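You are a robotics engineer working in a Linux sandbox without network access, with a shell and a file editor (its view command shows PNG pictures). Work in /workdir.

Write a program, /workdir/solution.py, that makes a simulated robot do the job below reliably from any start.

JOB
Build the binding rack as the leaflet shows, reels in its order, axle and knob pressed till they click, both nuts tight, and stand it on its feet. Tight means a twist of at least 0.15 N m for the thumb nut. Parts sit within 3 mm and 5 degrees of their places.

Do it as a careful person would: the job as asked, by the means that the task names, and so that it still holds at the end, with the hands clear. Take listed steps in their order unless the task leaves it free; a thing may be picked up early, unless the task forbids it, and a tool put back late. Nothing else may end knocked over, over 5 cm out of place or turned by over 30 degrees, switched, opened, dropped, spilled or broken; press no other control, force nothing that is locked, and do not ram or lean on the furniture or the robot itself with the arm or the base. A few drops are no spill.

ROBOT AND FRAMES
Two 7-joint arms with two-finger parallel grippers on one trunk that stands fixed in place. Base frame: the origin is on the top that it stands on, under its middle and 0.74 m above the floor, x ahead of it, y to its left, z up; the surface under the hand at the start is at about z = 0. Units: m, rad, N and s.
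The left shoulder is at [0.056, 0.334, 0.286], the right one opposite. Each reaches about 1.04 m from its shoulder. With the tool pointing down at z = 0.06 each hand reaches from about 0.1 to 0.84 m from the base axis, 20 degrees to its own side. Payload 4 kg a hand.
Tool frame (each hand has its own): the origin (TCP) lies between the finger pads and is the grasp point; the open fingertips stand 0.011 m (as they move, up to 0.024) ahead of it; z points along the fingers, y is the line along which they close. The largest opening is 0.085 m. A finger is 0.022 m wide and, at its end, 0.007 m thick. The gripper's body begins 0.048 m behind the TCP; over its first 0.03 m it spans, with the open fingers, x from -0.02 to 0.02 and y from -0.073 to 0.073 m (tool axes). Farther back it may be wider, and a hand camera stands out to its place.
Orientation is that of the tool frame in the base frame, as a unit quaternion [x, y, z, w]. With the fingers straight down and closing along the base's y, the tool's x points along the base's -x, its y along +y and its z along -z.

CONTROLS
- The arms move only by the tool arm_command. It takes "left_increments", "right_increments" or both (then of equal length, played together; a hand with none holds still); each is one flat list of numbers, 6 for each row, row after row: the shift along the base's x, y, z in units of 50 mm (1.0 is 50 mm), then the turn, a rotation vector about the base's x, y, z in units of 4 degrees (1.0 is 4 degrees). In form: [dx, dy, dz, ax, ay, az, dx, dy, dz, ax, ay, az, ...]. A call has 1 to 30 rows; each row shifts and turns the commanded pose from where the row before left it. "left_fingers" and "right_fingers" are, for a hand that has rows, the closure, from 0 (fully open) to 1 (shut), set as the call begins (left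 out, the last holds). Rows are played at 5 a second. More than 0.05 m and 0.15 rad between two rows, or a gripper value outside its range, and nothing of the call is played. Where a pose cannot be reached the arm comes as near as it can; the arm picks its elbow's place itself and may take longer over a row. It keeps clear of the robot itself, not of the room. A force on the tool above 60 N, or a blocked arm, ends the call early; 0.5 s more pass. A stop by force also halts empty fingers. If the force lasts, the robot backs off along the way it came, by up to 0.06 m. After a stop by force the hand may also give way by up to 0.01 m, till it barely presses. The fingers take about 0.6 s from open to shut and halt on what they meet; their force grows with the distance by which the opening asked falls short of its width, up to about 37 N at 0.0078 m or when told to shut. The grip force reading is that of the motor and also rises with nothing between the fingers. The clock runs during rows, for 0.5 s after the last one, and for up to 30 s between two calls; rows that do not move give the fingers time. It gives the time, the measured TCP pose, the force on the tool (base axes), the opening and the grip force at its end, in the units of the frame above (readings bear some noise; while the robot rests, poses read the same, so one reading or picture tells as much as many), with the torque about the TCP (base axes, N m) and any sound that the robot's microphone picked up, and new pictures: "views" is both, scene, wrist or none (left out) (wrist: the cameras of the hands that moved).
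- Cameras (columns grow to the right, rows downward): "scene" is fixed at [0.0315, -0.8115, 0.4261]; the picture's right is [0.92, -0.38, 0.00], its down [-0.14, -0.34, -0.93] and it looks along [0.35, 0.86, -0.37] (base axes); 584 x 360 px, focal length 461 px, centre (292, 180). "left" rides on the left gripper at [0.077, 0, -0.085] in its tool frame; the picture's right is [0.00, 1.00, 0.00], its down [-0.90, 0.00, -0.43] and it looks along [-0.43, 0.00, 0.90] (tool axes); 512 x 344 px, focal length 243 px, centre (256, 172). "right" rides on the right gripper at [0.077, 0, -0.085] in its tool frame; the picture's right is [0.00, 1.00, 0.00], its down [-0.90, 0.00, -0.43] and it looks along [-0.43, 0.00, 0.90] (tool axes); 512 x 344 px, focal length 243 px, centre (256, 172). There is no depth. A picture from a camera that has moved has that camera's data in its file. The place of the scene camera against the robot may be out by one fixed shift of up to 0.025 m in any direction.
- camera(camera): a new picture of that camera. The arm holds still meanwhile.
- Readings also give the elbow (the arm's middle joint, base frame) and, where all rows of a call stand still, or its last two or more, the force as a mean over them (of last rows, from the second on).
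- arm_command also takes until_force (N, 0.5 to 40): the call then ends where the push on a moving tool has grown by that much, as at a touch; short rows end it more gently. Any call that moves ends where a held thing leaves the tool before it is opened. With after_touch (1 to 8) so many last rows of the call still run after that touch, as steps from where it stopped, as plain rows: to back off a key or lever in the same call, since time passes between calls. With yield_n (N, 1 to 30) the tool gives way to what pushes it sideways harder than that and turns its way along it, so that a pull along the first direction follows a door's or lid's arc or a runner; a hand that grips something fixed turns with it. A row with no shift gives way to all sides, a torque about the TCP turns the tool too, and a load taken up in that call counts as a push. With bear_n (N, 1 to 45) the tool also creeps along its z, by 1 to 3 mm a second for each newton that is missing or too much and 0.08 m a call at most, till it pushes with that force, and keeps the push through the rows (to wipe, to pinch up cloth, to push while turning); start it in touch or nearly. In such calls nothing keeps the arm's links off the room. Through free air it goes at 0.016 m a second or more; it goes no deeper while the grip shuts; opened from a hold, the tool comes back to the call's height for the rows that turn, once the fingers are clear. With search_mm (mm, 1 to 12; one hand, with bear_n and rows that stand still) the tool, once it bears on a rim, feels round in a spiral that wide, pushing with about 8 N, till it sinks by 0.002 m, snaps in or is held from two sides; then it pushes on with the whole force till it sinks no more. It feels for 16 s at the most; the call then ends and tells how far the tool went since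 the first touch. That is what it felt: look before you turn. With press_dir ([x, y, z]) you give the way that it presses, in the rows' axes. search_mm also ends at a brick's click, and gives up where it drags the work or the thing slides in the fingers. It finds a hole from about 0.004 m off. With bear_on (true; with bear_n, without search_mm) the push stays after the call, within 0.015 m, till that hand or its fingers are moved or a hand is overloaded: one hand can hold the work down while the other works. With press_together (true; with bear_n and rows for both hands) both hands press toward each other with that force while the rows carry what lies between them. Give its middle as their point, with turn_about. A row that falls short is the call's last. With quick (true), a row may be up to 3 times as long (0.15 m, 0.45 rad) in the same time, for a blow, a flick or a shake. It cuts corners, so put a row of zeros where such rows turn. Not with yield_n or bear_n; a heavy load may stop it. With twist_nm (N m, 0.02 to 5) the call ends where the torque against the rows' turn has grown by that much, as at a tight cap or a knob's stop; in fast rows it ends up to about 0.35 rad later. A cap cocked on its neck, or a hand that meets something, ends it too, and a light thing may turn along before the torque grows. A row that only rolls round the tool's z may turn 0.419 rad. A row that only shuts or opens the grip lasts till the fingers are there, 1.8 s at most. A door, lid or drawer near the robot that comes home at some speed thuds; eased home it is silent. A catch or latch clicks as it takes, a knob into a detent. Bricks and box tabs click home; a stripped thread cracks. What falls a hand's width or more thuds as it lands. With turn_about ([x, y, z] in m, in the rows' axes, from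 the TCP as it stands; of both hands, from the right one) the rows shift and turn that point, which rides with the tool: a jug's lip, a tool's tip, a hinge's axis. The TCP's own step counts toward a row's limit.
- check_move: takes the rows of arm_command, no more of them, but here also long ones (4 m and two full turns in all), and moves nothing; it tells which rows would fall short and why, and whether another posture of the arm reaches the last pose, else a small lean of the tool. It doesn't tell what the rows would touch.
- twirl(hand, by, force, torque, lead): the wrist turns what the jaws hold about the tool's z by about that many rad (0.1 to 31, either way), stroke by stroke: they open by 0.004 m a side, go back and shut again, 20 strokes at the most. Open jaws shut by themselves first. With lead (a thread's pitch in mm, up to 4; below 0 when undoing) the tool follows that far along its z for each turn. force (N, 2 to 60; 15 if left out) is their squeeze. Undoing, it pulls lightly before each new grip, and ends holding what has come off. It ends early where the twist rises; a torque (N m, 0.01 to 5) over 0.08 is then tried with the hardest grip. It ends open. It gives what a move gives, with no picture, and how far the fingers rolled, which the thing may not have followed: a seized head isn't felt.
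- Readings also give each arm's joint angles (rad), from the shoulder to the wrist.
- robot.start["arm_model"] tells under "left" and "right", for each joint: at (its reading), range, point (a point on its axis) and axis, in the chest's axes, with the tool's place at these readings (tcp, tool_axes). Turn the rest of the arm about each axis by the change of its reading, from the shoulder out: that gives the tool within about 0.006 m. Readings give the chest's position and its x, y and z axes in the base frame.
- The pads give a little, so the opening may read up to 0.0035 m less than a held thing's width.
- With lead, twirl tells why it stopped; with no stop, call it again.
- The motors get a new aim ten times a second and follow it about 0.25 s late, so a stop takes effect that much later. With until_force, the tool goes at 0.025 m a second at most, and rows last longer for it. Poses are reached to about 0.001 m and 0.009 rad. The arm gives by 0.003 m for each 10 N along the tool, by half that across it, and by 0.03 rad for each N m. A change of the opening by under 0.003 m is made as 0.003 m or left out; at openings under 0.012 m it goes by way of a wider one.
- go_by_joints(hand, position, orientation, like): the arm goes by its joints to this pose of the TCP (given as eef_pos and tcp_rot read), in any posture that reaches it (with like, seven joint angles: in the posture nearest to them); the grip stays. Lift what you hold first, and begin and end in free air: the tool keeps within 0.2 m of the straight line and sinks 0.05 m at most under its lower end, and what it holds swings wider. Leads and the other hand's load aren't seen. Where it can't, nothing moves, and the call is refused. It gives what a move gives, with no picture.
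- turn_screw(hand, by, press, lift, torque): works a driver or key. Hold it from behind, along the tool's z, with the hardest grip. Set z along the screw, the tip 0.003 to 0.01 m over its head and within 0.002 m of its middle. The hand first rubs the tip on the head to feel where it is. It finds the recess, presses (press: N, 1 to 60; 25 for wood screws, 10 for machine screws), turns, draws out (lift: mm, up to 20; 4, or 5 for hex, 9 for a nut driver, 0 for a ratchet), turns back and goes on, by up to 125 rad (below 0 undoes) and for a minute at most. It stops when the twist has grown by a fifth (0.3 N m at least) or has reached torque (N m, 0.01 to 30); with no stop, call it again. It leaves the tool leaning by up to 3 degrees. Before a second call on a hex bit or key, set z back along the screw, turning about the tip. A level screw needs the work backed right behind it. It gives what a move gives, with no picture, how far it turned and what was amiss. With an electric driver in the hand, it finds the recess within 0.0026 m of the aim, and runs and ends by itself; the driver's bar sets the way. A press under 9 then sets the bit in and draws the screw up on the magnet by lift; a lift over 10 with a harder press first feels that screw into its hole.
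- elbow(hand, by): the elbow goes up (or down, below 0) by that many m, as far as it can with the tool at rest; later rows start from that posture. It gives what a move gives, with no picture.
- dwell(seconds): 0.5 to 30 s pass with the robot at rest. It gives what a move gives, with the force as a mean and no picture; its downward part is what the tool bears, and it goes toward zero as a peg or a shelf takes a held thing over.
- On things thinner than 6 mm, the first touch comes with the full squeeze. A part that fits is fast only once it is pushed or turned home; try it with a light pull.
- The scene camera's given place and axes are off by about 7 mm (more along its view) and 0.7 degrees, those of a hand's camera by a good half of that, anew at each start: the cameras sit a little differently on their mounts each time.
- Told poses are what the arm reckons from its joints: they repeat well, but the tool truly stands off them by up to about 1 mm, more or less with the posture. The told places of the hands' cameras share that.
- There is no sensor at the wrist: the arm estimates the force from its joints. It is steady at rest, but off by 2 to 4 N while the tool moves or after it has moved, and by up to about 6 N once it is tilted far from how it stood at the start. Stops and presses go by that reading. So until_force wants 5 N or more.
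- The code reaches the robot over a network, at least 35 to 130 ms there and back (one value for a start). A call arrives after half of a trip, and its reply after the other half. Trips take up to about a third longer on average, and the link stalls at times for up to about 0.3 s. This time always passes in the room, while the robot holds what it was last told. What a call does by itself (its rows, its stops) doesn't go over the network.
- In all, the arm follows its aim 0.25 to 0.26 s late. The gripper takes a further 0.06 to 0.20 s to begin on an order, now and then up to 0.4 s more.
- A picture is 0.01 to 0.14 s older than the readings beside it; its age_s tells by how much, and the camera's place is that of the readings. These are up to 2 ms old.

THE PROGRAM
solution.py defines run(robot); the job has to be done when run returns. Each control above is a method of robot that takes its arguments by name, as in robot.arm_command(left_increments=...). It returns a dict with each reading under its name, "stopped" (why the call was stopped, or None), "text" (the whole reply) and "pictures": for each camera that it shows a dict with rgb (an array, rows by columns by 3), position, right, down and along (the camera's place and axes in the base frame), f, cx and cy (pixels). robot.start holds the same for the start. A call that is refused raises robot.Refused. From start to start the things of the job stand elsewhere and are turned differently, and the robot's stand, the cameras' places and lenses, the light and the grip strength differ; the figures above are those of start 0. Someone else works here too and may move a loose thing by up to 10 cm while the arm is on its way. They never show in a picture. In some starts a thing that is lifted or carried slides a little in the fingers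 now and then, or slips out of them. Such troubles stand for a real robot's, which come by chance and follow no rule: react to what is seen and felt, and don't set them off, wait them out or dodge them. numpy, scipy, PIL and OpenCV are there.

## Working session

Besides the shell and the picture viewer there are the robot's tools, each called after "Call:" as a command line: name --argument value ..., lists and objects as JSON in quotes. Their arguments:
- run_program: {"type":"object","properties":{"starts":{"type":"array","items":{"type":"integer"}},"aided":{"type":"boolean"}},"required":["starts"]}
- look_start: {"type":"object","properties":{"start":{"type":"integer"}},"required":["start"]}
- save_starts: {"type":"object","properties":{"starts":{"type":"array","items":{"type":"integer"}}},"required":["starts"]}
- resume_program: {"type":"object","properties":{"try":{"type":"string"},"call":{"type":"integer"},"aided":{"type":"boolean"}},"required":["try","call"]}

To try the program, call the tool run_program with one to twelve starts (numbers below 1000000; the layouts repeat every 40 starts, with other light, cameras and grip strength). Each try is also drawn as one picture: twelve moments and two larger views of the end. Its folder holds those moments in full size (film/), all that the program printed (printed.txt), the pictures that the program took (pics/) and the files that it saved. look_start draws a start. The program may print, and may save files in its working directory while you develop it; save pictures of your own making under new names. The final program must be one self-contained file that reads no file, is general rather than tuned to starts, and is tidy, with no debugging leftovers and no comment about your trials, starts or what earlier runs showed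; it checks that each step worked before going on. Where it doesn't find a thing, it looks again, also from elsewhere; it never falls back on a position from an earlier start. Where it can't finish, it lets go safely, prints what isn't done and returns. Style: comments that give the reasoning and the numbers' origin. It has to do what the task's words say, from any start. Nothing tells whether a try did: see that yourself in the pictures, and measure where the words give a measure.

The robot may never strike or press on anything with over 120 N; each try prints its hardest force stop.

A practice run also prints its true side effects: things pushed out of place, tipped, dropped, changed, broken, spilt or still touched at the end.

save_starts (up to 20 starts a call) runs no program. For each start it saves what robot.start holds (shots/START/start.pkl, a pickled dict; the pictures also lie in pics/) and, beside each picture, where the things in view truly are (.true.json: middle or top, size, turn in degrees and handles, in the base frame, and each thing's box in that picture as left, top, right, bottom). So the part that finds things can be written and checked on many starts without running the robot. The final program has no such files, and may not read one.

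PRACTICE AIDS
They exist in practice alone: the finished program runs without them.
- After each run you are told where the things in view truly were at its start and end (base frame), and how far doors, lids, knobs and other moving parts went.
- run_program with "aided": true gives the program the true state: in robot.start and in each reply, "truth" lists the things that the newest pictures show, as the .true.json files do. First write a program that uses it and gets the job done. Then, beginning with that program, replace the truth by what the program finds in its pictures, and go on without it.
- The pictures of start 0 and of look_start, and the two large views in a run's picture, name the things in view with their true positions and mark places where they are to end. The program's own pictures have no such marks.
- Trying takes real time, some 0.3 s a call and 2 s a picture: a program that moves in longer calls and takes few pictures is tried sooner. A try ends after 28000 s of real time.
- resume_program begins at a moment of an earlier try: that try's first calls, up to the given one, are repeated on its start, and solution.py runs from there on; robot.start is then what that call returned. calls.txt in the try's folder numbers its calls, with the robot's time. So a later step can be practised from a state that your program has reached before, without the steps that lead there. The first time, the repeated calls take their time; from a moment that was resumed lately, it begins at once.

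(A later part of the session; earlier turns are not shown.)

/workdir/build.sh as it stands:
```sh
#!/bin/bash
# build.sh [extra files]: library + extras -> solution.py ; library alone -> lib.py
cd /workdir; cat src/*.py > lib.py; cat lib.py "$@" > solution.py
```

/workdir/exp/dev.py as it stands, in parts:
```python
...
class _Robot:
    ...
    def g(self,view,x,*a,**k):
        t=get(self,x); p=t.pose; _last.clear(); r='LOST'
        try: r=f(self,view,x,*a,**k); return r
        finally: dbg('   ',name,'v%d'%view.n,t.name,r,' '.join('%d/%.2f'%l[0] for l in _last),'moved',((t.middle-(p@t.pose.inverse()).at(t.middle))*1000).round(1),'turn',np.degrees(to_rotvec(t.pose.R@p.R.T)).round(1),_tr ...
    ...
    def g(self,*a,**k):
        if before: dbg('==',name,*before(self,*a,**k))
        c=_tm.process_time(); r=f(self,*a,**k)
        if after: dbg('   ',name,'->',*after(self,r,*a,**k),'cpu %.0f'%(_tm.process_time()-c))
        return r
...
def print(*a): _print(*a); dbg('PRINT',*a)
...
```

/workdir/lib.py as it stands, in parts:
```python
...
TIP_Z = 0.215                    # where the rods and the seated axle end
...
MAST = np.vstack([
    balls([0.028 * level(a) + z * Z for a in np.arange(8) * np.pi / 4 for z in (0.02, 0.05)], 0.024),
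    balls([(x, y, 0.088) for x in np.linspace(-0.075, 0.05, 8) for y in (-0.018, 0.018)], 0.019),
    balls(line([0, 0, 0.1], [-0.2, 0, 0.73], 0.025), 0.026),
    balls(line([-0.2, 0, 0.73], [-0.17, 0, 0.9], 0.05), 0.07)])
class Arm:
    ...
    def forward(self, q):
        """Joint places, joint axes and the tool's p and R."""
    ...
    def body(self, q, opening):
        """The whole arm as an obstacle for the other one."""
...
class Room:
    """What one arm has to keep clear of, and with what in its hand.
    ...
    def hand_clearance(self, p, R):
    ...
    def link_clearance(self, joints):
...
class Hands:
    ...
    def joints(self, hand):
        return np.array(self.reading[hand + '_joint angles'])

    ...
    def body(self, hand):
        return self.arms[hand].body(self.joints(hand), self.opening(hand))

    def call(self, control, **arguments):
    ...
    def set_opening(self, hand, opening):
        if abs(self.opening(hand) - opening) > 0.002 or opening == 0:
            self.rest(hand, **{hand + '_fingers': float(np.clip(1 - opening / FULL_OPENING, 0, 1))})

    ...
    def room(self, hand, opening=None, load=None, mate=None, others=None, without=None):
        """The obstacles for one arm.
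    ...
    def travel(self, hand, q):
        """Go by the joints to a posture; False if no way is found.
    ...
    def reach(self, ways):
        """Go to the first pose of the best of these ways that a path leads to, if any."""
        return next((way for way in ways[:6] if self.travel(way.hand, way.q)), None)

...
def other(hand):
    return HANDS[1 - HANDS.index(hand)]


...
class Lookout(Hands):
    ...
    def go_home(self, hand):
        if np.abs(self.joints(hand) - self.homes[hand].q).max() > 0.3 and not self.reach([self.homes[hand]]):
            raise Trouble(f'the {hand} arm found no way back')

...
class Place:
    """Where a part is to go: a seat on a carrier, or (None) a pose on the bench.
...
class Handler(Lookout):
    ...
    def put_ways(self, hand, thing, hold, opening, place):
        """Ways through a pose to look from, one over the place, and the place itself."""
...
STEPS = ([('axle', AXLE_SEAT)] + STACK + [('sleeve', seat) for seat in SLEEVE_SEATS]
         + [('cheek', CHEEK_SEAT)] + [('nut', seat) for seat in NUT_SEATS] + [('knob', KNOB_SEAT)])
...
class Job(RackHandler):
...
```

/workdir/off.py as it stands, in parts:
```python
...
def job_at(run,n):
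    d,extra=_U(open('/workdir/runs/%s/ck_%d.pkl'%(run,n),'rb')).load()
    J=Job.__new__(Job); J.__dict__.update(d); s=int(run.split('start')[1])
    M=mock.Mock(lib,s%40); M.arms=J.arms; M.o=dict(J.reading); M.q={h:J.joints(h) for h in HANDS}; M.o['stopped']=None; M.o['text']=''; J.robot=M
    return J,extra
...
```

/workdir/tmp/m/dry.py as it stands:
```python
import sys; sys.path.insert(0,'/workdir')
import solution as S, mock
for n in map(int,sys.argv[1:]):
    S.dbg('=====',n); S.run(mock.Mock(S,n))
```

```bash
cd /workdir && awk '/TQ opened/,0' runs/026_start8/dev.txt | cut -c1-260 | head -40; echo; sed -n '278,330p' runs/026_start0/dev.txt | cut -c1-220
```

```text
TQ opened yaw -1.110 tz [0.2, None, None] helper tz [-0.01, None, None] F None Fh None g 0.1 nut [] frame [13.0] heard []
  497 t734 r1218 arm_c r 12  [0.2395 0.097  0.2308] F [ 0.1 -1.   5.6] w 0.0418  
  498 t736 r1225 arm_c r 7  [0.2397 0.0965 0.2773] F [ 0.7 -0.4  2.2] w 0.04  
  499 t738 r1228 arm_c r 3  [0.2382 0.0978 0.2793] F [ 0.9 -0.8  1.5] w 0.04  
  500 t741 r1240 go_by r   [ 0.4095 -0.2379  0.3399] F [ 1.1 -0.5  2.6] w 0.04 dq 0.01 
  501 t745 r1252 go_by r   [ 0.2365 -0.5064  0.4496] F [-0.5 -0.2  1.3] w 0.04 dq 0.02 
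  502 t746 r1254 arm_c l 1 {'left_fingers': 0.62} [0.3362 0.1533 0.0832] F [-1.4  2.4 -0.3] w 0.0319  
  503 t748 r1255 arm_c l 8  [0.3863 0.2293 0.147 ] F [-1.   3.4 -1.2] w 0.0319  
## ckpt 503 step 6
  504 t750 r1257 arm_c l 1 {'left_fingers': 0.53} [0.3861 0.229  0.1466] F [-0.9  3.1 -1.2] w 0.04  
  505 t752 r1259 go_by l   [0.2917 0.1893 0.3629] F [ 1.   3.6 -1.8] w 0.04 dq 0.03 
  506 t755 r1261 go_by l   [0.0645 0.1226 0.3161] F [ 0.  -1.3 -1.1] w 0.04 dq 0.02 
  507 t758 r1262 go_by l   [-0.0267  0.2117  0.2235] F [0.  0.1 0.9] w 0.04 dq 0.02 
  508 t759 r1263 go_by l   [-0.0133  0.2085  0.1585] F [-1.3 -0.8  1.2] w 0.04 dq 0.01 
== take nut [ 0.024   0.2182 -0.    ] left lean 38 side -165 cost 1.25
    OFF v510 rail sleeve [0.228, 0.102, 0.145] tilt 0 nearest sleeve [11. -5. -1.]  
    OFF v510 rail sleeve [0.228, 0.102, 0.058] tilt 0 nearest sleeve [11. -5. -1.]  
    measure v510 nut True 29/1.00 29/1.00 29/1.00 moved [ 0.3  1.2 -0. ] turn [-0.  0. -0.] 
  511 t762 r1266 arm_c l 7  [0.0167 0.2169 0.0738] F [-1.4 -2.6  1.8] w 0.04  
    OFF v513 rail sleeve [0.228, 0.102, 0.145] tilt 0 nearest sleeve [11. -5. -1.]  
    OFF v513 rail sleeve [0.228, 0.102, 0.058] tilt 0 nearest sleeve [11. -5. -1.]  
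    OFF v513 thumb nut [0.229, 0.102, 0.209] tilt 180 nearest nut [10. -5. -1.]  
    measure v513 nut True 29/0.93 29/0.93 29/0.93 moved [-0. -0. -0.] turn [-0.  0.  0.] est-true [ 0.3  0.3 -0.5] tilt 0
  514 t764 r1268 arm_c l 4  [0.0163 0.2176 0.0408] F [-1.1 -1.5  0.8] w 0.04  
  515 t766 r1269 arm_c l 5 {'until_force': 10.0} [0.0162 0.2175 0.0291] F [ 0.  -0.5  0.8] w 0.04  
  516 t767 r1269 arm_c l 3  [0.0166 0.2171 0.0292] F [-0.2  0.1  0.9] w 0.04  
  518 t769 r1271 arm_c l 1 {'left_fingers': 1.0} [0.0165 0.2171 0.0292] F [-0.3  0.4  0.8] w 0.0239  
  519 t771 r1273 arm_c l 6  [0.0164 0.2168 0.0739] F [-0.3 -1.7 -0.3] w 0.0239  
  520 t773 r1276 arm_c l 7  [-0.0134  0.2086  0.1592] F [-2.1  0.1  1.5] w 0.0239  
## ckpt 520 lower 6
  521 t776 r1279 go_by l   [0.1642 0.1239 0.3006] F [ 1.5 -1.8  0.4] w 0.0239 dq 0.03 
  522 t778 r1282 go_by l   [0.2516 0.1267 0.2809] F [0.4 0.2 0.2] w 0.0239 dq 0.03 
    OFF v524 rail sleeve [0.228, 0.102, 0.145] tilt 0 nearest sleeve [11. -5. -1.]  
    OFF v524 rail sleeve [0.228, 0.102, 0.058] tilt 0 nearest sleeve [11. -5. -1.]  
    OFF v524 thumb nut [0.229, 0.102, 0.209] tilt 180 nearest nut [10. -5. -1.]  
    measure_hold v524 nut None 20/0.75 20/0.75 20/0.75 20/0.80 20/0.80 20/0.80 moved [ 0.3 -0.1  0.5] turn [ 0.  -0.1 -0. ] est-true [30.5 26.2 50. ] tilt 180
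    measure v524 frame LOST 201/0.32 204/0.31 201/0.44 moved [0. 0. 0.] turn [0. 0. 0.] est-true [ 3.6 -1.7  0.5] tilt 0 dyaw 6.1
PRINT Mishap: the frame is no longer where it was
== find frame [ 0.2516  0.1867 -0.    ] 2
525 REFUSED go_by_joints it found no way there; nothing moved

  252 t428 r530 arm_c r 3  [0.3358 0.0143 0.2799] F [ 2.3  1.  -1.1] w 0.04  
  253 t430 r534 arm_c l 8  [0.409  0.1869 0.1456] F [ 1.3  0.9 -0.3] w 0.0324  
== find nut [0.336  0.0156 0.202 ] 4
  254 t434 r537 go_by r   [ 0.4111 -0.2973  0.3407] F [ 1.4  2.2 -1. ] w 0.04 dq 0.03 
  255 t437 r539 go_by r   [ 0.2368 -0.5069  0.4502] F [ 1.8  0.8 -0.1] w 0.04 dq 0.05 
  256 t438 r540 arm_c l 1 {'left_fingers': 0.0} [0.4089 0.1868 0.1454] F [ 1.4  1.2 -0.3] w 0.0851  
  257 t441 r542 go_by l   [0.406  0.0152 0.2416] F [ 1.1  0.6 -0.3] w 0.0851 dq 0.02 
    OFF v259 rack frame [0.303, 0.044, 0.107] tilt 0 nearest frame [-9. 23.  0.]  
    OFF v259 rail sleeve [0.328, 0.106, 0.145] tilt 0 nearest sleeve [ 6. 14. -1.]  
    OFF v259 rail sleeve [0.358, 0.005, 0.145] tilt 0 nearest sleeve [-22.  11.  -1.]  
    OFF v259 rail sleeve [0.328, 0.106, 0.058] tilt 0 nearest sleeve [ 6. 14. -1.]  
    OFF v259 rail sleeve [0.356, 0.005, 0.058] tilt 0 nearest sleeve [-20.  11.  -1.]  
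    OFF v259 end cheek [0.303, 0.045, 0.191] tilt 7 nearest cheek [-9. 22.  4.]  
  260 t446 r546 go_by l   [0.3706 0.0755 0.2417] F [-0.5  0.3  0.6] w 0.0851 dq 0.01 
    OFF v262 rack frame [0.303, 0.044, 0.107] tilt 0 nearest frame [-9. 23.  0.]  
    OFF v262 rail sleeve [0.328, 0.106, 0.145] tilt 0 nearest sleeve [ 6. 14. -1.]  
    OFF v262 rail sleeve [0.358, 0.005, 0.145] tilt 0 nearest sleeve [-22.  11.  -1.]  
    OFF v262 rail sleeve [0.328, 0.106, 0.058] tilt 0 nearest sleeve [ 6. 14. -1.]  
    OFF v262 rail sleeve [0.356, 0.005, 0.058] tilt 0 nearest sleeve [-20.  11.  -1.]  
    OFF v262 end cheek [0.303, 0.045, 0.191] tilt 7 nearest cheek [-9. 22.  4.]  
  263 t453 r551 go_by l   [ 0.3704 -0.0447  0.2416] F [ 1.  -0.1  1.3] w 0.0851 dq 0.03 
    OFF v265 rack frame [0.303, 0.044, 0.107] tilt 0 nearest frame [-9. 23.  0.]  
    OFF v265 rail sleeve [0.328, 0.106, 0.145] tilt 0 nearest sleeve [ 6. 14. -1.]  
    OFF v265 rail sleeve [0.358, 0.005, 0.145] tilt 0 nearest sleeve [-22.  11.  -1.]  
    OFF v265 rail sleeve [0.328, 0.106, 0.058] tilt 0 nearest sleeve [ 6. 14. -1.]  
    OFF v265 rail sleeve [0.356, 0.005, 0.058] tilt 0 nearest sleeve [-20.  11.  -1.]  
    OFF v265 end cheek [0.303, 0.045, 0.191] tilt 7 nearest cheek [-9. 22.  4.]  
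    find -> [ 0.4084  0.0205 -0.    ]  None  cpu 2
## ckpt 265 step 5
  266 t457 r557 arm_c l 1 {'left_fingers': 0.53} [ 0.3704 -0.0447  0.2418] F [ 1.  -0.1  1.5] w 0.0405  
  267 t461 r561 go_by l   [0.5785 0.3195 0.1991] F [-1.3 -0.2 -0.2] w 0.0405 dq 0.02 
  268 t462 r563 go_by l   [0.5939 0.2735 0.157 ] F [-1.3  0.2  0.8] w 0.0405 dq 0.02 
== take nut [ 0.5938  0.274  -0.    ] left lean 0 side 60 cost 0.87
    OFF v270 rack frame [0.303, 0.044, 0.107] tilt 0 nearest frame [-9. 23.  0.]  
    OFF v270 rail sleeve [0.328, 0.106, 0.145] tilt 0 nearest sleeve [ 6. 14. -1.]  
    OFF v270 rail sleeve [0.358, 0.005, 0.145] tilt 0 nearest sleeve [-22.  11.  -1.]  
    OFF v270 rail sleeve [0.328, 0.106, 0.058] tilt 0 nearest sleeve [ 6. 14. -1.]  
    OFF v270 rail sleeve [0.356, 0.005, 0.058] tilt 0 nearest sleeve [-20.  11.  -1.]  
    OFF v270 end cheek [0.303, 0.045, 0.191] tilt 7 nearest cheek [-9. 22.  4.]  
    measure v270 nut True 29/0.86 29/0.79 29/0.79 moved [-1.4 -1.  -0. ] turn [-0.  0.  0.] 
  271 t465 r565 arm_c l 7  [0.5916 0.2731 0.0719] F [0.7 0.4 1.1] w 0.0405  
    OFF v273 rack frame [0.303, 0.044, 0.107] tilt 0 nearest frame [-9. 23.  0.]  
    OFF v273 rail sleeve [0.328, 0.106, 0.145] tilt 0 nearest sleeve [ 6. 14. -1.]  
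    OFF v273 rail sleeve [0.358, 0.005, 0.145] tilt 0 nearest sleeve [-22.  11.  -1.]  
    OFF v273 rail sleeve [0.328, 0.106, 0.058] tilt 0 nearest sleeve [ 6. 14. -1.]  
    OFF v273 rail sleeve [0.356, 0.005, 0.058] tilt 0 nearest sleeve [-20.  11.  -1.]  
    OFF v273 end cheek [0.303, 0.045, 0.191] tilt 7 nearest cheek [-9. 22.  4.]  
    measure v273 nut True 29/0.62 29/0.66 29/0.66 moved [ 0.2  1.3 -0. ] turn [-0.  0.  0.] 
  274 t467 r567 arm_c l 4  [0.5927 0.2743 0.0389] F [0.9 0.4 1. ] w 0.0405  
  275 t469 r569 arm_c l 5 {'until_force': 10.0} [0.5927 0.2741 0.0271] F [1.  0.2 0. ] w 0.0405  
  276 t470 r569 arm_c l 3  [0.5929 0.2742 0.0273] F [ 1.3  0.5 -0.3] w 0.0405  
  278 t472 r572 arm_c l 1 {'left_fingers': 1.0} [0.593  0.2743 0.0274] F [ 1.3  0.5 -0.1] w 0.0248  
  279 t474 r574 arm_c l 6  [0.5924 0.2745 0.073 ] F [-0.5  0.2 -0.9] w 0.0248  
```

```bash
cd /workdir && for s in 1 3 5 6 7 8 9 11 12 14; do echo "--- $s"; awk '/ckpt.*tighten 15/,/ckpt.*stand_up/' runs/025_start$s/dev.txt | grep -E "reach_round|measure v[0-9]* frame|find ->" | sed 's/ [0-9]*\/[01]\.[0-9]* [0-9]*\/[01]\.[0-9]* / /; s/cpu.*//' | cut -c1-170 | uniq | head -12; done
```

```text
--- 1
== reach_round right lean 55 [-0.0013  0.0073  0.1285] cost 0.33 route 3 frame [ 0.3436  0.0947 -0.    ] yaw -172
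    measure v503 frame True 435/0.79 moved [ 0.7 -0.3 -0. ] turn [0.  0.  0.1] est-true [-0.1  0.1  0.5] tilt 0 dyaw -0.3
    measure v510 frame True 295/0.71 moved [ 0.1 -0.5  0. ] turn [ 0.  -0.  -0.4] est-true [ 0.  -0.4  0.5] tilt 0 dyaw -0.7
    measure v618 frame True 403/0.79 moved [-1.1  5.3 -0. ] turn [-0.  -0.  -4.4] est-true [-0.  -0.1  0.5] tilt 0 dyaw -0.1
    measure v621 frame True 403/0.84 moved [-0.1  0.  -0. ] turn [-0. -0.  0.] est-true [-0.2 -0.   0.5] tilt 0 dyaw -0.1
== reach_round right lean 68 [-0.0015  0.0083  0.1257] cost 0.35 route 3 frame [ 0.3405  0.099  -0.    ] yaw -177
    measure v632 frame True 468/0.77 moved [ 0.1  0.9 -0. ] turn [ 0.  -0.   0.1] est-true [-0.  -0.2  0.5] tilt 0 dyaw -0.0
    measure v641 frame True 331/0.71 moved [ 0.  -0.2 -0. ] turn [-0. -0. -0.] est-true [-0.  -0.3  0.5] tilt 0 dyaw -0.1
    measure v763 frame True 239/0.57 moved [-0.6  2.4  0. ] turn [-0.  -0.   0.2] est-true [-0.6  1.   0.5] tilt 0 dyaw 0.1
--- 3
== reach_round right lean 55 [ 0.0592 -0.0826  0.0832] cost 0.38 route 3 frame [ 0.3472  0.1945 -0.    ] yaw -11
    measure v608 frame True 346/0.84 moved [-0.8 -0.9 -0. ] turn [-0.   0.  -0.2] est-true [ 0.2 -0.8  0.5] tilt 0 dyaw 0.1
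    measure v615 frame True 278/0.59 moved [-0.2  0.4  0. ] turn [-0.  -0.   0.5] est-true [ 0.  -0.4  0.5] tilt 0 dyaw 0.6
    measure v796 frame True 396/0.80 moved [ 1.2 -0.4  0. ] turn [-0.  -0.  -0.9] est-true [0.2 0.2 0.5] tilt 0 dyaw -0.3
== reach_round left lean 55 [0.0037 0.0065 0.1285] cost 0.09 route 3 frame [ 0.3477  0.1935 -0.    ] yaw -11
    measure v807 frame True 353/0.65 moved [ 0.3  0.7 -0. ] turn [-0.   0.   0.5] est-true [0.5 0.9 0.5] tilt 0 dyaw 0.2
    measure v816 frame True 161/0.66 moved [-0.5 -0.6  0. ] turn [-0.   0.  -1.1] est-true [0.  0.3 0.5] tilt 0 dyaw -1.0
    measure v924 frame True 273/0.80 moved [0.9 1.2 0. ] turn [ 0.  -0.  -0.9] est-true [ 0.9 -0.5  0.5] tilt 0 dyaw 0.1
    measure v953 frame True 292/0.77 moved [ 0.6 -0.3  0. ] turn [-0. -0. -0.] est-true [0.5 0.2 0.5] tilt 0 dyaw 0.1
--- 5
== reach_round right lean 55 [-0.0037  0.0065  0.1285] cost 0.22 route 3 frame [ 0.2967 -0.1136 -0.    ] yaw -177
    measure v585 frame True 353/0.67 moved [ 2.3  0.5 -0. ] turn [0.  0.  0.5] est-true [ 1.1 -1.2  0.5] tilt 0 dyaw 0.7
    measure v592 frame True 309/0.65 moved [-0.5  1.  -0. ] turn [0.  0.  0.1] est-true [ 0.6 -0.1  0.5] tilt 0 dyaw 0.8
    measure v708 frame LOST 251/0.27 moved [0. 0. 0.] turn [0. 0. 0.] est-true [  3.6 -11.1   0.5] tilt 0 dyaw 9.8
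    find -> [ 0.2894 -0.1005  0.    ]  None est-true [-0.3  0.3  0.5] tilt 0 dyaw 0.3 
    measure v724 frame True 246/0.76 moved [0.2 0.2 0. ] turn [-0.   0.   0.4] est-true [-0.1  0.6  0.5] tilt 0 dyaw 0.7
== reach_round right lean 55 [-0.0057  0.0048  0.1285] cost 0.10 route 3 frame [ 0.2899 -0.1003  0.    ] yaw 175
    measure v735 frame True 384/0.69 moved [ 0.6 -1.4 -0. ] turn [ 0.   0.  -0.1] est-true [0.5 0.2 0.5] tilt 0 dyaw -0.3
    measure v747 frame True 322/0.75 moved [-1.   0.8  0. ] turn [ 0.   0.  -0.2] est-true [-0.5  1.   0.5] tilt 0 dyaw -0.6
    measure v871 frame True 287/0.80 moved [0.8 1.  0. ] turn [-0.   0.  -5.2] est-true [-0.7  1.   0.5] tilt 0 dyaw 0.2
    measure v874 frame True 284/0.81 moved [ 0.1 -0.4  0. ] turn [0.  0.  0.1] est-true [-0.6  0.6  0.5] tilt 0 dyaw 0.2
--- 6
== reach_round right lean 55 [ 0.0558 -0.0845  0.0832] cost 1.03 route 3 frame [ 0.2789  0.3328 -0.    ] yaw -2
    measure v490 frame True 380/0.77 moved [ 0.6 -0.4  0. ] turn [ 0.  -0.  -0.2] est-true [-0.4 -0.5  0.5] tilt 0 dyaw 0.2
    measure v497 frame True 296/0.64 moved [-0.6  0.3 -0. ] turn [ 0.  -0.   0.5] est-true [-1.1 -0.2  0.5] tilt 0 dyaw 0.7
    measure v644 frame True 405/0.77 moved [ 2.1 -1.9  0. ] turn [ 0.  -0.  -2.6] est-true [-1.  -0.1  0.5] tilt 0 dyaw 0.1
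== reach_round right lean 55 [-0.0482 -0.0845  0.0832] cost 1.14 route 3 frame [0.2823 0.3308 0.    ] yaw -4
    measure v658 frame True 433/0.73 moved [ 2.  -1.9  0. ] turn [0.  0.  0.7] est-true [-0.  -1.   0.5] tilt 0 dyaw 0.9
    measure v667 frame True 265/0.73 moved [-0.8  0.6  0. ] turn [ 0.  -0.  -0.1] est-true [-0.8 -0.4  0.5] tilt 0 dyaw 0.8
    measure v788 frame True 329/0.76 moved [1.4 3.1 0. ] turn [-0.  -0.  -1.9] est-true [-0.4 -0.2  0.5] tilt 0 dyaw 1.0
--- 7
== reach_round right lean 55 [ 0.0617 -0.0684  0.0832] cost 0.31 route 3 frame [ 0.3089  0.105  -0.    ] yaw -91
    measure v538 frame True 423/0.64 moved [-0.4  0.9  0. ] turn [ 0.  -0.  -0.7] est-true [-1.4  1.5  0.5] tilt 0 dyaw -0.7
    measure v546 frame True 246/0.64 moved [ 0.5 -1.5 -0. ] turn [-0.   0.   0.9] est-true [-0.9  0.1  0.5] tilt 0 dyaw 0.1
    measure v703 frame True 350/0.77 moved [-0.2  0.6 -0. ] turn [ 0. -0. -0.] est-true [-1.2  0.6  0.5] tilt 0 dyaw 0.1
== reach_round left lean 55 [-0.0057  0.0048  0.1285] cost 0.36 route 3 frame [0.3088 0.1051 0.    ] yaw -91
    measure v715 frame LOST 392/0.50 moved [0. 0. 0.] turn [0. 0. 0.] est-true [-1.2 -0.4  0.5] tilt 0 dyaw 0.1
    find -> [ 0.3093  0.1061 -0.    ]  None est-true [-0.7  0.5  0.5] tilt 0 dyaw 0.3 
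== reach_round left lean 55 [-0.0057  0.0048  0.0885] cost 0.26 route 3 frame [ 0.3093  0.1061 -0.    ] yaw -91
    measure v730 frame LOST 353/0.49 moved [ 0.  0. -0.] turn [0. 0. 0.] est-true [-0.7  0.5  0.5] tilt 0 dyaw 0.3
    find -> [ 0.309   0.1058 -0.    ]  None est-true [-1.   0.5  0.5] tilt 0 dyaw -0.1 
== reach_round left lean 55 [-0.0057  0.0048  0.0885] cost 0.33 route 3 frame [ 0.309   0.1058 -0.    ] yaw -91
    measure v745 frame LOST 353/0.50 moved [ 0.  0. -0.] turn [0. 0. 0.] est-true [-1.   0.5  0.5] tilt 0 dyaw -0.1
--- 8
== reach_round left lean 55 [0.0057 0.0048 0.1285] cost 0.11 route 3 frame [ 0.2524  0.1913 -0.    ] yaw 24
    measure v496 frame True 371/0.66 moved [ 0.2 -0.3 -0. ] turn [-0.  -0.   0.6] est-true [0.2 0.  0.5] tilt 0 dyaw -0.2
    measure v507 frame True 298/0.76 moved [ 0.3  0.4 -0. ] turn [ 0.  -0.  -0.1] est-true [0.6 0.4 0.5] tilt 0 dyaw -0.2
== reach_round left lean 55 [0.0057 0.0048 0.1285] cost 0.00 route 3 frame [ 0.2527  0.1914 -0.    ] yaw 25
    measure v595 frame True 369/0.69 moved [ 0.3 -0.7 -0. ] turn [-0.  -0.  -0.1] est-true [-0.1 -0.3  0.5] tilt 0 dyaw 0.7
    measure v607 frame True 246/0.85 moved [ 0.7  0.6 -0. ] turn [ 0.   0.  -0.2] est-true [0.6 0.4 0.5] tilt 0 dyaw 0.5
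    measure v717 frame True 249/0.75 moved [ 0.5 -0.2  0. ] turn [-0.  -0.  -1.1] est-true [0.1 0.2 0.5] tilt 0 dyaw 0.4
== reach_round right lean 55 [-0.052  -0.0852  0.0832] cost 0.39 route 3 frame [ 0.255   0.1915 -0.    ] yaw 23
    measure v730 frame True 392/0.77 moved [ 1.3 -1.9 -0. ] turn [ 0.  -0.  -0.1] est-true [ 0.4 -1.8  0.5] tilt 0 dyaw 0.3
    measure v742 frame True 300/0.69 moved [-1.   1.5  0. ] turn [ 0.  -0.  -0.2] est-true [-0.5 -0.2  0.5] tilt 0 dyaw 0.2
    measure v870 frame True 195/0.63 moved [ 1.4  3.7 -0. ] turn [ 0.  -0.  -2.2] est-true [-0.2  0.4  0.5] tilt 0 dyaw -0.1
--- 9
== reach_round right lean 55 [ 0.063  -0.0721  0.0832] cost 0.30 route 3 frame [0.4602 0.1052 0.    ] yaw -84
    measure v574 frame True 362/0.74 moved [ 0.8 -0.5 -0. ] turn [ 0.  -0.  -0.1] est-true [ 1.2 -0.7  0.5] tilt 0 dyaw -0.1
    measure v581 frame True 306/0.70 moved [-0.9  1.  -0. ] turn [-0.   0.   0.1] est-true [0.2 0.3 0.5] tilt 0 dyaw 0.1
    measure v688 frame True 215/0.81 moved [-0.6  1.4  0. ] turn [ 0.   0.  -1.1] est-true [-1.4  0.8  0.5] tilt 0 dyaw -0.1
== reach_round left lean 55 [-0.007   0.0026  0.1285] cost 0.12 route 3 frame [0.4595 0.1066 0.    ] yaw -85
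    measure v699 frame True 473/0.73 moved [ 0.4 -0.4 -0. ] turn [-0.   0.   0.1] est-true [-1.   0.4  0.5] tilt 0 dyaw 0.0
    measure v708 frame True 326/0.75 moved [ 1.3  1.1 -0. ] turn [0.  0.  0.2] est-true [0.2 1.5 0.5] tilt 0 dyaw 0.2
    measure v810 frame True 293/0.76 moved [0.2 0.5 0. ] turn [-0.  -0.   0.3] est-true [0.5 1.  0.5] tilt 0 dyaw 0.5
    measure v850 frame True 350/0.83 moved [-1.5 -1.  -0. ] turn [-0.  -0.  -0.8] est-true [-1.   0.   0.5] tilt 0 dyaw -0.3
--- 11
== reach_round right lean 55 [ 0.063  -0.0721  0.0832] cost 0.24 route 3 frame [ 0.3599 -0.0253 -0.    ] yaw -65
    measure v503 frame True 354/0.60 moved [ 0.4 -0.5 -0. ] turn [0.  0.  0.3] est-true [ 0.3 -1.5  0.5] tilt 0 dyaw -0.2
    measure v510 frame True 307/0.70 moved [-1.1  0.8 -0. ] turn [-0.  -0.  -0.1] est-true [-0.8 -0.7  0.5] tilt 0 dyaw -0.2
    measure v622 frame True 223/0.78 moved [-0.2 -2.   0. ] turn [-0.  -0.  -1.3] est-true [-1.  -1.7  0.5] tilt 0 dyaw -0.6
== reach_round left lean 55 [-0.0037  0.0065  0.1285] cost 0.12 route 3 frame [ 0.3593 -0.0276 -0.    ] yaw -67
    measure v633 frame True 369/0.70 moved [ 0.8  0.3 -0. ] turn [-0.   0.   0.5] est-true [-0.2 -0.4  0.5] tilt 0 dyaw -0.1
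    measure v641 frame True 145/0.57 moved [-0.1 -0.1  0. ] turn [-0.  -0.   0.2] est-true [-0.2 -0.5  0.5] tilt 0 dyaw 0.1
    measure v819 frame True 246/0.80 moved [ 0.2 -0.5  0. ] turn [-0.   0.  -0.9] est-true [-0.  -1.   0.5] tilt 0 dyaw 0.2
--- 12
== reach_round right lean 55 [0.0013 0.0073 0.1285] cost 0.26 route 3 frame [ 0.3804  0.0781 -0.    ] yaw -135
    measure v526 frame True 446/0.72 moved [ 0.7 -1.6 -0. ] turn [0.  0.  0.2] est-true [ 0.6 -2.3  0.5] tilt 0 dyaw 0.6
    measure v538 frame True 254/0.76 moved [-1.2  1.3 -0. ] turn [0.  0.  0.2] est-true [-0.6 -1.   0.5] tilt 0 dyaw 0.8
== reach_round right lean 55 [0.0013 0.0073 0.1285] cost 0.01 route 3 frame [ 0.3801  0.078  -0.    ] yaw -134
    measure v624 frame True 455/0.71 moved [ 1.4 -1.5 -0. ] turn [ 0.   0.  -0.9] est-true [ 0.8 -2.5  0.5] tilt 0 dyaw -0.1
    measure v631 frame True 316/0.68 moved [-1.2  1.4  0. ] turn [ 0.   0.  -0.6] est-true [-0.4 -1.1  0.5] tilt 0 dyaw -0.7
    measure v728 frame True 290/0.62 moved [-0. -1.  0.] turn [ 0.   0.  -0.5] est-true [ 0.6 -1.1  0.5] tilt 0 dyaw -0.2
    measure v731 frame True 287/0.62 moved [-0.1  0.3  0. ] turn [0.  0.  0.3] est-true [ 0.5 -0.8  0.5] tilt 0 dyaw 0.1
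== reach_round right lean 55 [0.0013 0.0073 0.1285] cost 0.26 route 3 frame [ 0.3794  0.0765 -0.    ] yaw -136
    measure v746 frame True 451/0.67 moved [ 0.5 -0.8 -0. ] turn [-0.   0.   0.7] est-true [ 0.  -1.6  0.5] tilt 0 dyaw 0.8
    measure v754 frame True 248/0.56 moved [-0.8  1.7  0. ] turn [ 0.   0.  -0.9] est-true [-0.8  0.   0.5] tilt 0 dyaw -0.1
== reach_round right lean 55 [0.0013 0.0073 0.1285] cost 0.01 route 3 frame [ 0.3791  0.0773 -0.    ] yaw -136
--- 14
== reach_round right lean 55 [ 0.0617 -0.0684  0.0832] cost 0.78 route 3 frame [ 0.3968  0.2484 -0.    ] yaw -93
    measure v495 frame True 414/0.73 moved [ 0.5 -1.7 -0. ] turn [-0.   0.  -0.8] est-true [ 0.3 -1.8  0.5] tilt 0 dyaw -0.4
    measure v506 frame True 308/0.68 moved [-0.5  1.6 -0. ] turn [-0.  -0.   0.3] est-true [-0.2 -0.2  0.5] tilt 0 dyaw -0.1
    measure v606 frame True 270/0.73 moved [-0.6  0.8  0. ] turn [ 0.  -0.  -2.1] est-true [ 0.2 -0.4  0.5] tilt 0 dyaw -0.1
== reach_round left lean 55 [-0.007   0.0026  0.1285] cost 0.13 route 3 frame [ 0.3961  0.2477 -0.    ] yaw -95
    measure v617 frame True 485/0.71 moved [ 0.   0.1 -0. ] turn [-0.  -0.  -0.3] est-true [ 0.2 -0.2  0.5] tilt 0 dyaw -0.4
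    measure v628 frame True 333/0.84 moved [-0.2 -0.5  0. ] turn [-0.  -0.  -0.2] est-true [ 0.  -0.7  0.5] tilt 0 dyaw -0.6
    measure v745 frame True 442/0.87 moved [-0.3 -0.1  0. ] turn [-0.  -0.  -2.6] est-true [-0.3  1.1  0.5] tilt 0 dyaw -0.2
```

```bash
cd /workdir && awk '/^525 REFUSED/,0' runs/026_start8/dev.txt | cut -c1-200 | head -20; grep -h REFUSED runs/02[56]*/dev.txt | cut -c1-160 | sed 's/^[0-9]* //' | sort | uniq -c; grep -B3 -A3 REFUSED runs/025_start8/dev.txt | cut -c1-200; cat off.py mock.py tmp/dry.py
```

```text
525 REFUSED go_by_joints it found no way there; nothing moved
526 REFUSED go_by_joints it found no way there; nothing moved
527 REFUSED go_by_joints it found no way there; nothing moved
PRINT Mishap: the left arm found no way back
== find frame [ 0.2516  0.1867 -0.    ] 2
528 REFUSED go_by_joints it found no way there; nothing moved
529 REFUSED go_by_joints it found no way there; nothing moved
530 REFUSED go_by_joints it found no way there; nothing moved
PRINT Mishap: the left arm found no way back
== find frame [ 0.2516  0.1867 -0.    ] 2
531 REFUSED go_by_joints it found no way there; nothing moved
532 REFUSED go_by_joints it found no way there; nothing moved
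533 REFUSED go_by_joints it found no way there; nothing moved
PRINT Mishap: the left arm found no way back
== find frame [ 0.2516  0.1867 -0.    ] 2
534 REFUSED go_by_joints it found no way there; nothing moved
535 REFUSED go_by_joints it found no way there; nothing moved
536 REFUSED go_by_joints it found no way there; nothing moved
PRINT Mishap: the left arm found no way back
== find frame [ 0.2516  0.1867 -0.    ] 2
     27 REFUSED go_by_joints it found no way there; nothing moved
  710 t1185 r4471 arm_c l 6  [0.0161 0.2172 0.0745] F [-1.7  1.4 -0.2] w 0.0239  
  711 t1187 r4473 arm_c l 7  [-0.0134  0.2079  0.1585] F [-1.3  1.3 -2. ] w 0.0239  
## ckpt 711 lower 16
712 REFUSED go_by_joints it found no way there; nothing moved
713 REFUSED go_by_joints it found no way there; nothing moved
714 REFUSED go_by_joints it found no way there; nothing moved
  715 t1192 r4479 go_by l   [0.2519 0.1311 0.2805] F [-1.2  0.2 -0.4] w 0.0239 dq 0.02 
    measure_hold v717 nut None 17/0.88 17/0.88 17/0.88 17/0.88 17/0.88 17/0.88 moved [0.4 0.  0.8] turn [ 0.  -0.2 -0. ] est-true [ 0.1  0.8 -0.3] tilt 0
    measure v717 frame True 249/0.76 249/0.74 249/0.75 moved [ 0.5 -0.2  0. ] turn [-0.  -0.  -1.1] est-true [0.1 0.2 0.5] tilt 0 dyaw 0.4
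import sys; sys.path.insert(0,'/workdir')
from tools import *
from lib import *
import lib, time
np.set_printoptions(precision=4,suppress=True,linewidth=170)
def views_of(d, calibrated=False):
    mounts={h:np.zeros(6) for h in HANDS}; V=[]
    D=dumps(d+'/views.pkl')
    for i,r in enumerate(D):
        h=r['hand'] or HANDS[i%2]
        v=View(r['picture'],r['mount'] if calibrated else mounts[h],Pose(r['p'],r['R']),r['opening'],r['parts']); v.hand=h; v.rec=r; V.append(v)
    return V,mounts
SURV={int(d.split('start')[1]):d for d in sorted(glob.glob('/workdir/runs/009_*')+glob.glob('/workdir/runs/010_*'))}
KIND={'rack frame':'frame','spacer ring':'spacer','binding reel':'reel','rail sleeve':'sleeve','end cheek':'cheek','reel axle':'axle','thumb nut':'nut','axle knob':'knob'}
def true_things(tr):
    T=[]
    for t in tr:
        k=KIND.get(t['name'])
        if not k: continue
        P=lying([*t['centre'][:2],t['foot_top_z'][0]],np.radians(t['yaw']))
        if k in('frame','cheek'): P=P@Pose((0,0.033,0))
        T.append(Thing(k,P))
    return T
def draw(v,things,k=3,crop=None,scene=None):
    im=cv2.resize(v.rgb,None,fx=k,fy=k,interpolation=cv2.INTER_CUBIC)
    for t in things:
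        if t.kind=='leaflet': p=t.balls()[:,:3]; s=v.sees(p)
        else:
            p=t.outline(v.camera.p)[0]
            s=v.sees(p,np.vstack([o.balls() for o in (scene or things) if o is not t and o is not t.carrier]+[np.zeros((0,4))]))
        for u,ok in zip((v.project(p)+0.5)*k-0.5,s):
            if abs(u).max()<5000: cv2.circle(im,(int(round(u[0])),int(round(u[1]))),1,(0,255,0) if ok else (255,0,0),-1)
    return im
import mock
def world(s,cls):
    c,T=pickle.load(open('/workdir/tmp/worlds.pkl','rb'))[s]
    J=cls(mock.Mock(lib,s)); J.corner=c; J.floor=0.0
    J.things=[Thing(k,Pose(p,R),col) for k,col,p,R in T]
    h=J.all('holder')[0]
    for t in J.all('axle')+J.all('sleeve'): t.put_on(h,h.pose.inverse()@t.pose)
    J.order=list(REEL_HUES)
    J.find_homes()
    return J
import io
class _U(pickle.Unpickler):
    def persistent_load(s,n): return STEPS[int(n[4:])][1] if n.startswith("STEP") else getattr(lib,n)
def job_at(run,n):
    d,extra=_U(open('/workdir/runs/%s/ck_%d.pkl'%(run,n),'rb')).load()
    J=Job.__new__(Job); J.__dict__.update(d); s=int(run.split('start')[1])
    M=mock.Mock(lib,s%40); M.arms=J.arms; M.o=dict(J.reading); M.q={h:J.joints(h) for h in HANDS}; M.o['stopped']=None; M.o['text']=''; J.robot=M
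    return J,extra
def random_world(seed,cls):
    W=pickle.load(open('/workdir/tmp/worlds.pkl','rb')); rng=np.random.default_rng(seed); S=sorted(W)
    s=S[rng.integers(len(S))]; J=world(s,cls); F=J.fixtures[J.fixtures[:,2]<0.06]
    def gap(a,B):
        A=a.balls(); return (np.linalg.norm(A[:,None,:2]-B[:,:2],axis=2)-A[:,3:]-B[:,3]).min()
    placed=J.all('leaflet')
    for kind in ('holder','frame','cheek','reel','spacer','nut','knob'):
        pool=[(np.append(c,0)-Thing(k,Pose(p,R)).middle,Pose(p,R).yaw) for c,T in W.values() for k,col,p,R in T if k==kind]
        for t in J.all(kind):
            for n in range(10000):
                d,yaw=pool[rng.integers(len(pool))]
                xy=J.corner-d[:2]+rng.normal(0,0.015 if kind=='holder' else 0.04+n*1e-4,2)
                t.pose=lying(0*Z,yaw if kind=='holder' else rng.uniform(0,7)); t.pose=t.pose.moved(flat(np.append(xy,0)-t.middle))
                b=t.balls()[:,:2]
                if gap(t,spheres_of(placed))>0.02 and gap(t,F)>0.012 and (b<J.corner-0.04).all() and (b>J.corner-(0.74,1.08)).all(): break
            placed.append(t)
    return J
_world=world
def world(s,cls,_r=[0]):
    if s<1000: return _world(s,cls)
    return random_world(s,cls)
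"""Kinematic stand-in for the robot, for dry runs of the planner."""
import sys, numpy as np, pickle, os
sys.path.insert(0,'/workdir')
from tools import load
from scipy.spatial.transform import Rotation
class Mock:
    class Refused(Exception): pass
    def __init__(s,S,n):
        s.S=S; s.start=load(n); s.arms={h:S.Arm(s.start,h) for h in S.HANDS}; s.o=dict(s.start); s.o['text']=''
        s.q={h:np.array(s.start[h+'_joint angles']) for h in S.HANDS}
    def rd(s):
        s.o=dict(s.o)
        for h in s.q:
            _,_,p,R=s.arms[h].forward(s.q[h]); s.o[h+'_eef_pos']=list(p.round(4)); s.o[h+'_tcp_rot']=Rotation.from_matrix(R).as_quat(); s.o[h+'_joint angles']=s.q[h]
        return s.o
    def go_by_joints(s,hand,position,orientation,like):
        s.o['t']+=0.8+np.abs(s.q[hand]-like).max()/0.35; s.q[hand]=np.array(like); return s.rd()
    def arm_command(s,**k):
        for h in s.q:
            if h+'_fingers' in k: s.o[h+'_gripper_width']=0.085*(1-k[h+'_fingers'])
            _,_,p,R=s.arms[h].forward(s.q[h])
            for r in np.reshape(k.get(h+'_increments',[]),(-1,6)):
                p=p+r[:3]*0.05; R=Rotation.from_rotvec(r[3:]*np.radians(4)).as_matrix()@R; s.o['t']+=0.2
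                s.q[h]=s.arms[h].follow(s.q[h][None],p[None],R[None])[0][0]
        return s.rd()
    def camera(s,camera): return {'pictures':s.start['pictures']}
from off import *
import sys
class Dry(Job):
    log=[]
    def look(s,h): return None
    def measure(s,v,t): return True
    def measure_hold(s,v,h): pass
    def call(s,c,**k):
        s.reading=getattr(s.robot,c)(**k)
        for h,t in s.held.items():
            if t is not None: t.pose=s.pose(h)@s.hold[h]
        return None
    def close_on(s,h,t,g): s.set_opening(h,g.width); t.gripped=g.width
    def move(s,h,goal,step=0.02,touch=None):
        if touch and s.held[h] is not None and s.held[h].kind=='frame': goal=goal.raised(0.004)
        super().move(h,goal,step); 
        q=s.joints(h)
        if not s.arms[h].within(q*0.98): s.log.append('LIMIT %s'%q.round(2))
        return False
    def lower(s,h,pl):
        s.bring(h,pl); s.move(h,s.tool_for(h,pl.pose).raised(pl.rise+0.012)); s.move(h,s.tool_for(h,pl.pose))
    def press(s,h): return True
    def press_home(s,p): pass
    def turn_tight(s,h,n,at,stroke,hold): s.log.append('turn %s %.1f'%(h[0],stroke))
    def take(s,t,w): s.log.append('%s:%s%.0f/%.1f'%(t.kind[:2],w.hand[0],np.degrees(w.tag.lean),w.cost)); super().take(t,w)
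    def reach_round(s,w): s.log.append('RACK:%s%.0f/%.1f[%d]@%.2f,%.2f,%.0f'%(w.hand[0],np.degrees(w.tag.lean),w.cost,len(w.poses),*s.frame.pose.p[:2],np.degrees(s.frame.pose.yaw))); super().reach_round(w)
    def make_room(s,w,th):
        c=time.process_time(); s.log.append('ROOM(%s'%th[0].name)
        try: super().make_room(w,th)
        finally: s.log.append('%.0fs)'%(time.process_time()-c))
    def persist(s,task):
        s.clear_away(); task()
if __name__=='__main__':
  for s in map(int,sys.argv[1:]):
    J=world(s,Dry); J.log=[]; c=time.process_time()
    try: J.build(); r='OK'
    except Trouble as e: r='FAIL %s'%e
    print(s,r,'cpu %.0f t %.0f'%(time.process_time()-c,J.reading['t']),' '.join(J.log),flush=True)
```

```bash
cd /workdir && ./build.sh && cat > tmp/r8.py <<'E'
from off import *
J,_=job_at('026_start8',520)
log=[]
M=J.robot; g=M.go_by_joints
def gj(**k):
    a=J.arms[k['hand']]; q0=M.q[k['hand']]; q1=np.array(k['like'])
    q=np.linspace(q0,q1,9); room=J.room(k['hand']); j,_,p,R=a.forward(q)
    print(k['hand'],q0.round(2),'->',q1.round(2)); print('   p',p[[0,4,8]].round(3).tolist(),'tilt',np.degrees(np.arccos(-R[:,2,2])).round(0)); 
    J2=Room(a,np.zeros((0,4)),np.vstack([MAST,J.body(other(k['hand']))]),np.array([9,9]),-1.0,0.03,[],np.zeros((0,4))); J2.FAR=0.2
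    print('   self',J2.hand_clearance(p,R).round(3),J2.link_clearance(j).round(3))
    return g(**k)
M.go_by_joints=gj
nut=J.held['left']; st=[s for s in STEPS if s[0]=='nut'][1]
pl=Place(J.frame,st[1],TIP_Z-st[1].p[2],0.0095)
w=J.reach(J.put_ways('left',nut,J.hold['left'],0.038,pl))
print('now home'); J.floor=0.23; J.go_home('left')
E
./py tmp/r8.py; grep -E "^5(2[0-9]) " runs/026_start8/calls.txt
```

```text
left [ 0.23 -0.74 -1.83  2.23 -0.22  1.18  1.03] -> [ 0.38 -0.19 -1.21  2.09  0.4   1.27  1.2 ]
   p [[-0.014, 0.209, 0.159], [0.05, 0.15, 0.248], [0.164, 0.124, 0.3]] tilt [38. 37. 35. 34. 34. 33. 33. 33. 33.]
   self [0.039 0.046 0.036 0.032 0.033 0.026 0.03  0.049 0.076] [0.079 0.061 0.043 0.028 0.018 0.016 0.022 0.037 0.058]
left [ 0.38 -0.19 -1.21  2.09  0.4   1.27  1.2 ] -> [-0.11 -0.09 -1.52  2.18  0.65  1.11  1.17]
   p [[0.164, 0.124, 0.3], [0.21, 0.123, 0.29], [0.251, 0.126, 0.281]] tilt [33. 34. 35. 35. 36. 37. 37. 38. 38.]
   self [0.076 0.082 0.087 0.092 0.096 0.1   0.105 0.2   0.2  ] [0.058 0.062 0.067 0.071 0.077 0.083 0.088 0.095 0.101]
now home
left [-0.11 -0.09 -1.52  2.18  0.65  1.11  1.17] -> [-0.79 -0.14  0.    1.53  0.    1.75  0.  ]
   p [[0.251, 0.126, 0.281], [0.324, 0.339, 0.356], [0.237, 0.507, 0.45]] tilt [38. 36. 32. 28. 23. 18. 12.  6.  0.]
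   self [0.2 0.2 0.2 0.2 0.2 0.2 0.2 0.2 0.2] [0.101 0.171 0.2   0.2   0.2   0.2   0.2   0.2   0.2  ]
520 773.2 s arm_command
521 776.1 s go_by_joints
522 778.1 s go_by_joints
523 778.9 s arm_command
524 779.0 s camera
```

```bash
cd /workdir && cat >> tmp/r8.py <<'E'
print(repr(J.homes['left'].q), repr(J.homes['right'].q), repr(w.q), J.joints('right'))
J,_=job_at('025_start8',711)
M=J.robot; g=M.go_by_joints; M.go_by_joints=gj
nut=J.held['left']
ws=J.put_ways('left',nut,J.hold['left'],0.038,pl.__class__(J.frame,st[1],TIP_Z-st[1].p[2],0.0095))
print('025'); q0=J.joints('left'); print(repr(q0))
J.travel('left',ws[0].q)
E
./py tmp/r8.py | tail -14; grep -n "^  52[0-4]\|^  51[0-9]" runs/026_start8/dev.txt | tail -3 | cut -c1-200
```

```text
   self [0.039 0.046 0.036 0.032 0.033 0.026 0.03  0.049 0.076] [0.079 0.061 0.043 0.028 0.018 0.016 0.022 0.037 0.058]
left [ 0.38 -0.19 -1.21  2.09  0.4   1.27  1.2 ] -> [-0.11 -0.09 -1.52  2.18  0.65  1.11  1.17]
   p [[0.164, 0.124, 0.3], [0.21, 0.123, 0.29], [0.251, 0.126, 0.281]] tilt [33. 34. 35. 35. 36. 37. 37. 38. 38.]
   self [0.076 0.082 0.087 0.092 0.096 0.1   0.105 0.2   0.2  ] [0.058 0.062 0.067 0.071 0.077 0.083 0.088 0.095 0.101]
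now home
left [-0.11 -0.09 -1.52  2.18  0.65  1.11  1.17] -> [-0.79 -0.14  0.    1.53  0.    1.75  0.  ]
   p [[0.251, 0.126, 0.281], [0.324, 0.339, 0.356], [0.237, 0.507, 0.45]] tilt [38. 36. 32. 28. 23. 18. 12.  6.  0.]
   self [0.2 0.2 0.2 0.2 0.2 0.2 0.2 0.2 0.2] [0.101 0.171 0.2   0.2   0.2   0.2   0.2   0.2   0.2  ]
array([-0.7868, -0.1407,  0.003 ,  1.5282,  0.0004,  1.754 ,  0.0049]) array([-0.0307, -0.1964,  0.5736,  1.5439,  0.1081,  1.7623, -0.1697]) array([-0.106 , -0.0908, -1.5187,  2.1835,  0.6523,  1.1079,  1.1742]) [-0.049 -0.194  0.56   1.545  0.105  1.763 -0.164]
025
array([ 0.227, -0.731, -1.852,  2.227, -0.209,  1.173,  1.026])
left [ 0.23 -0.73 -1.85  2.23 -0.21  1.17  1.03] -> [ 0.56  0.23 -1.07  2.05  0.77  1.43  0.77]
   p [[-0.013, 0.209, 0.158], [0.086, 0.147, 0.274], [0.258, 0.111, 0.281]] tilt [38. 36. 35. 34. 33. 33. 34. 35. 38.]
   self [0.039 0.038 0.026 0.025 0.028 0.047 0.08  0.114 0.2  ] [0.081 0.059 0.038 0.024 0.02  0.03  0.052 0.079 0.108]
485:  520 t773 r1276 arm_c l 7  [-0.0134  0.2086  0.1592] F [-2.1  0.1  1.5] w 0.0239  
487:  521 t776 r1279 go_by l   [0.1642 0.1239 0.3006] F [ 1.5 -1.8  0.4] w 0.0239 dq 0.03 
488:  522 t778 r1282 go_by l   [0.2516 0.1267 0.2809] F [0.4 0.2 0.2] w 0.0239 dq 0.03 
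```

```bash
cd /workdir && cat > exp/e30.py <<'E'

def run(robot):
    J=Job(_Robot(robot))
    HL=np.array([-0.7868, -0.1407,  0.003 ,  1.5282,  0.0004,  1.754 ,  0.0049]); HR=np.array([-0.0307, -0.1964,  0.5736,  1.5439,  0.1081,  1.7623, -0.1697])
    W=np.array([-0.106 , -0.0908, -1.5187,  2.1835,  0.6523,  1.1079,  1.1742]); A=np.array([ 0.38,-0.19,-1.21,2.09,0.4,1.27,1.2])
    def go(h,q,label,like=True):
        _,_,p,R=J.arms[h].forward(q); q0=J.joints(h); t=J.reading['t']
        try:
            J.call('go_by_joints',hand=h,position=p.tolist(),orientation=Rotation.from_matrix(R).as_quat().tolist(),**({'like':q.tolist()} if like else {}))
            print(label,'ok',q0.round(2),'->',J.joints(h).round(2),'%.1f'%(J.reading['t']-t)); return True
        except robot.Refused as e:
            print(label,'REFUSED',q0.round(2),'->',q.round(2),e); return False
    go('right',HR,'hr'); go('left',HL,'hl'); 
    def back():
        go('left',(HL+A)/2,' b0'); go('left',A,' b1'); go('left',W,' b2')
    back()
    for f in (1.0,0.9,0.75,0.5,0.25):
        if go('left',W+f*(HL-W),'share %.2f'%f):
            go('left',HL,'  rest'); back()
    for d in ((0,0.2,0,0,0,0,0),(0,-0.2,0,0,0,0,0),(0.3,0,-0.3,0,0,0,0),(0,0,0,0,0,-0.2,0)):
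        if go('left',HL+d,'var %s'%(d,)): back()
    if go('left',HL,'nolike',False): back()
    J.set_opening('left',0.024)
    go('left',HL,'narrow')
E
./build.sh exp/dev.py exp/e30.py
```

```text
(no output)
```

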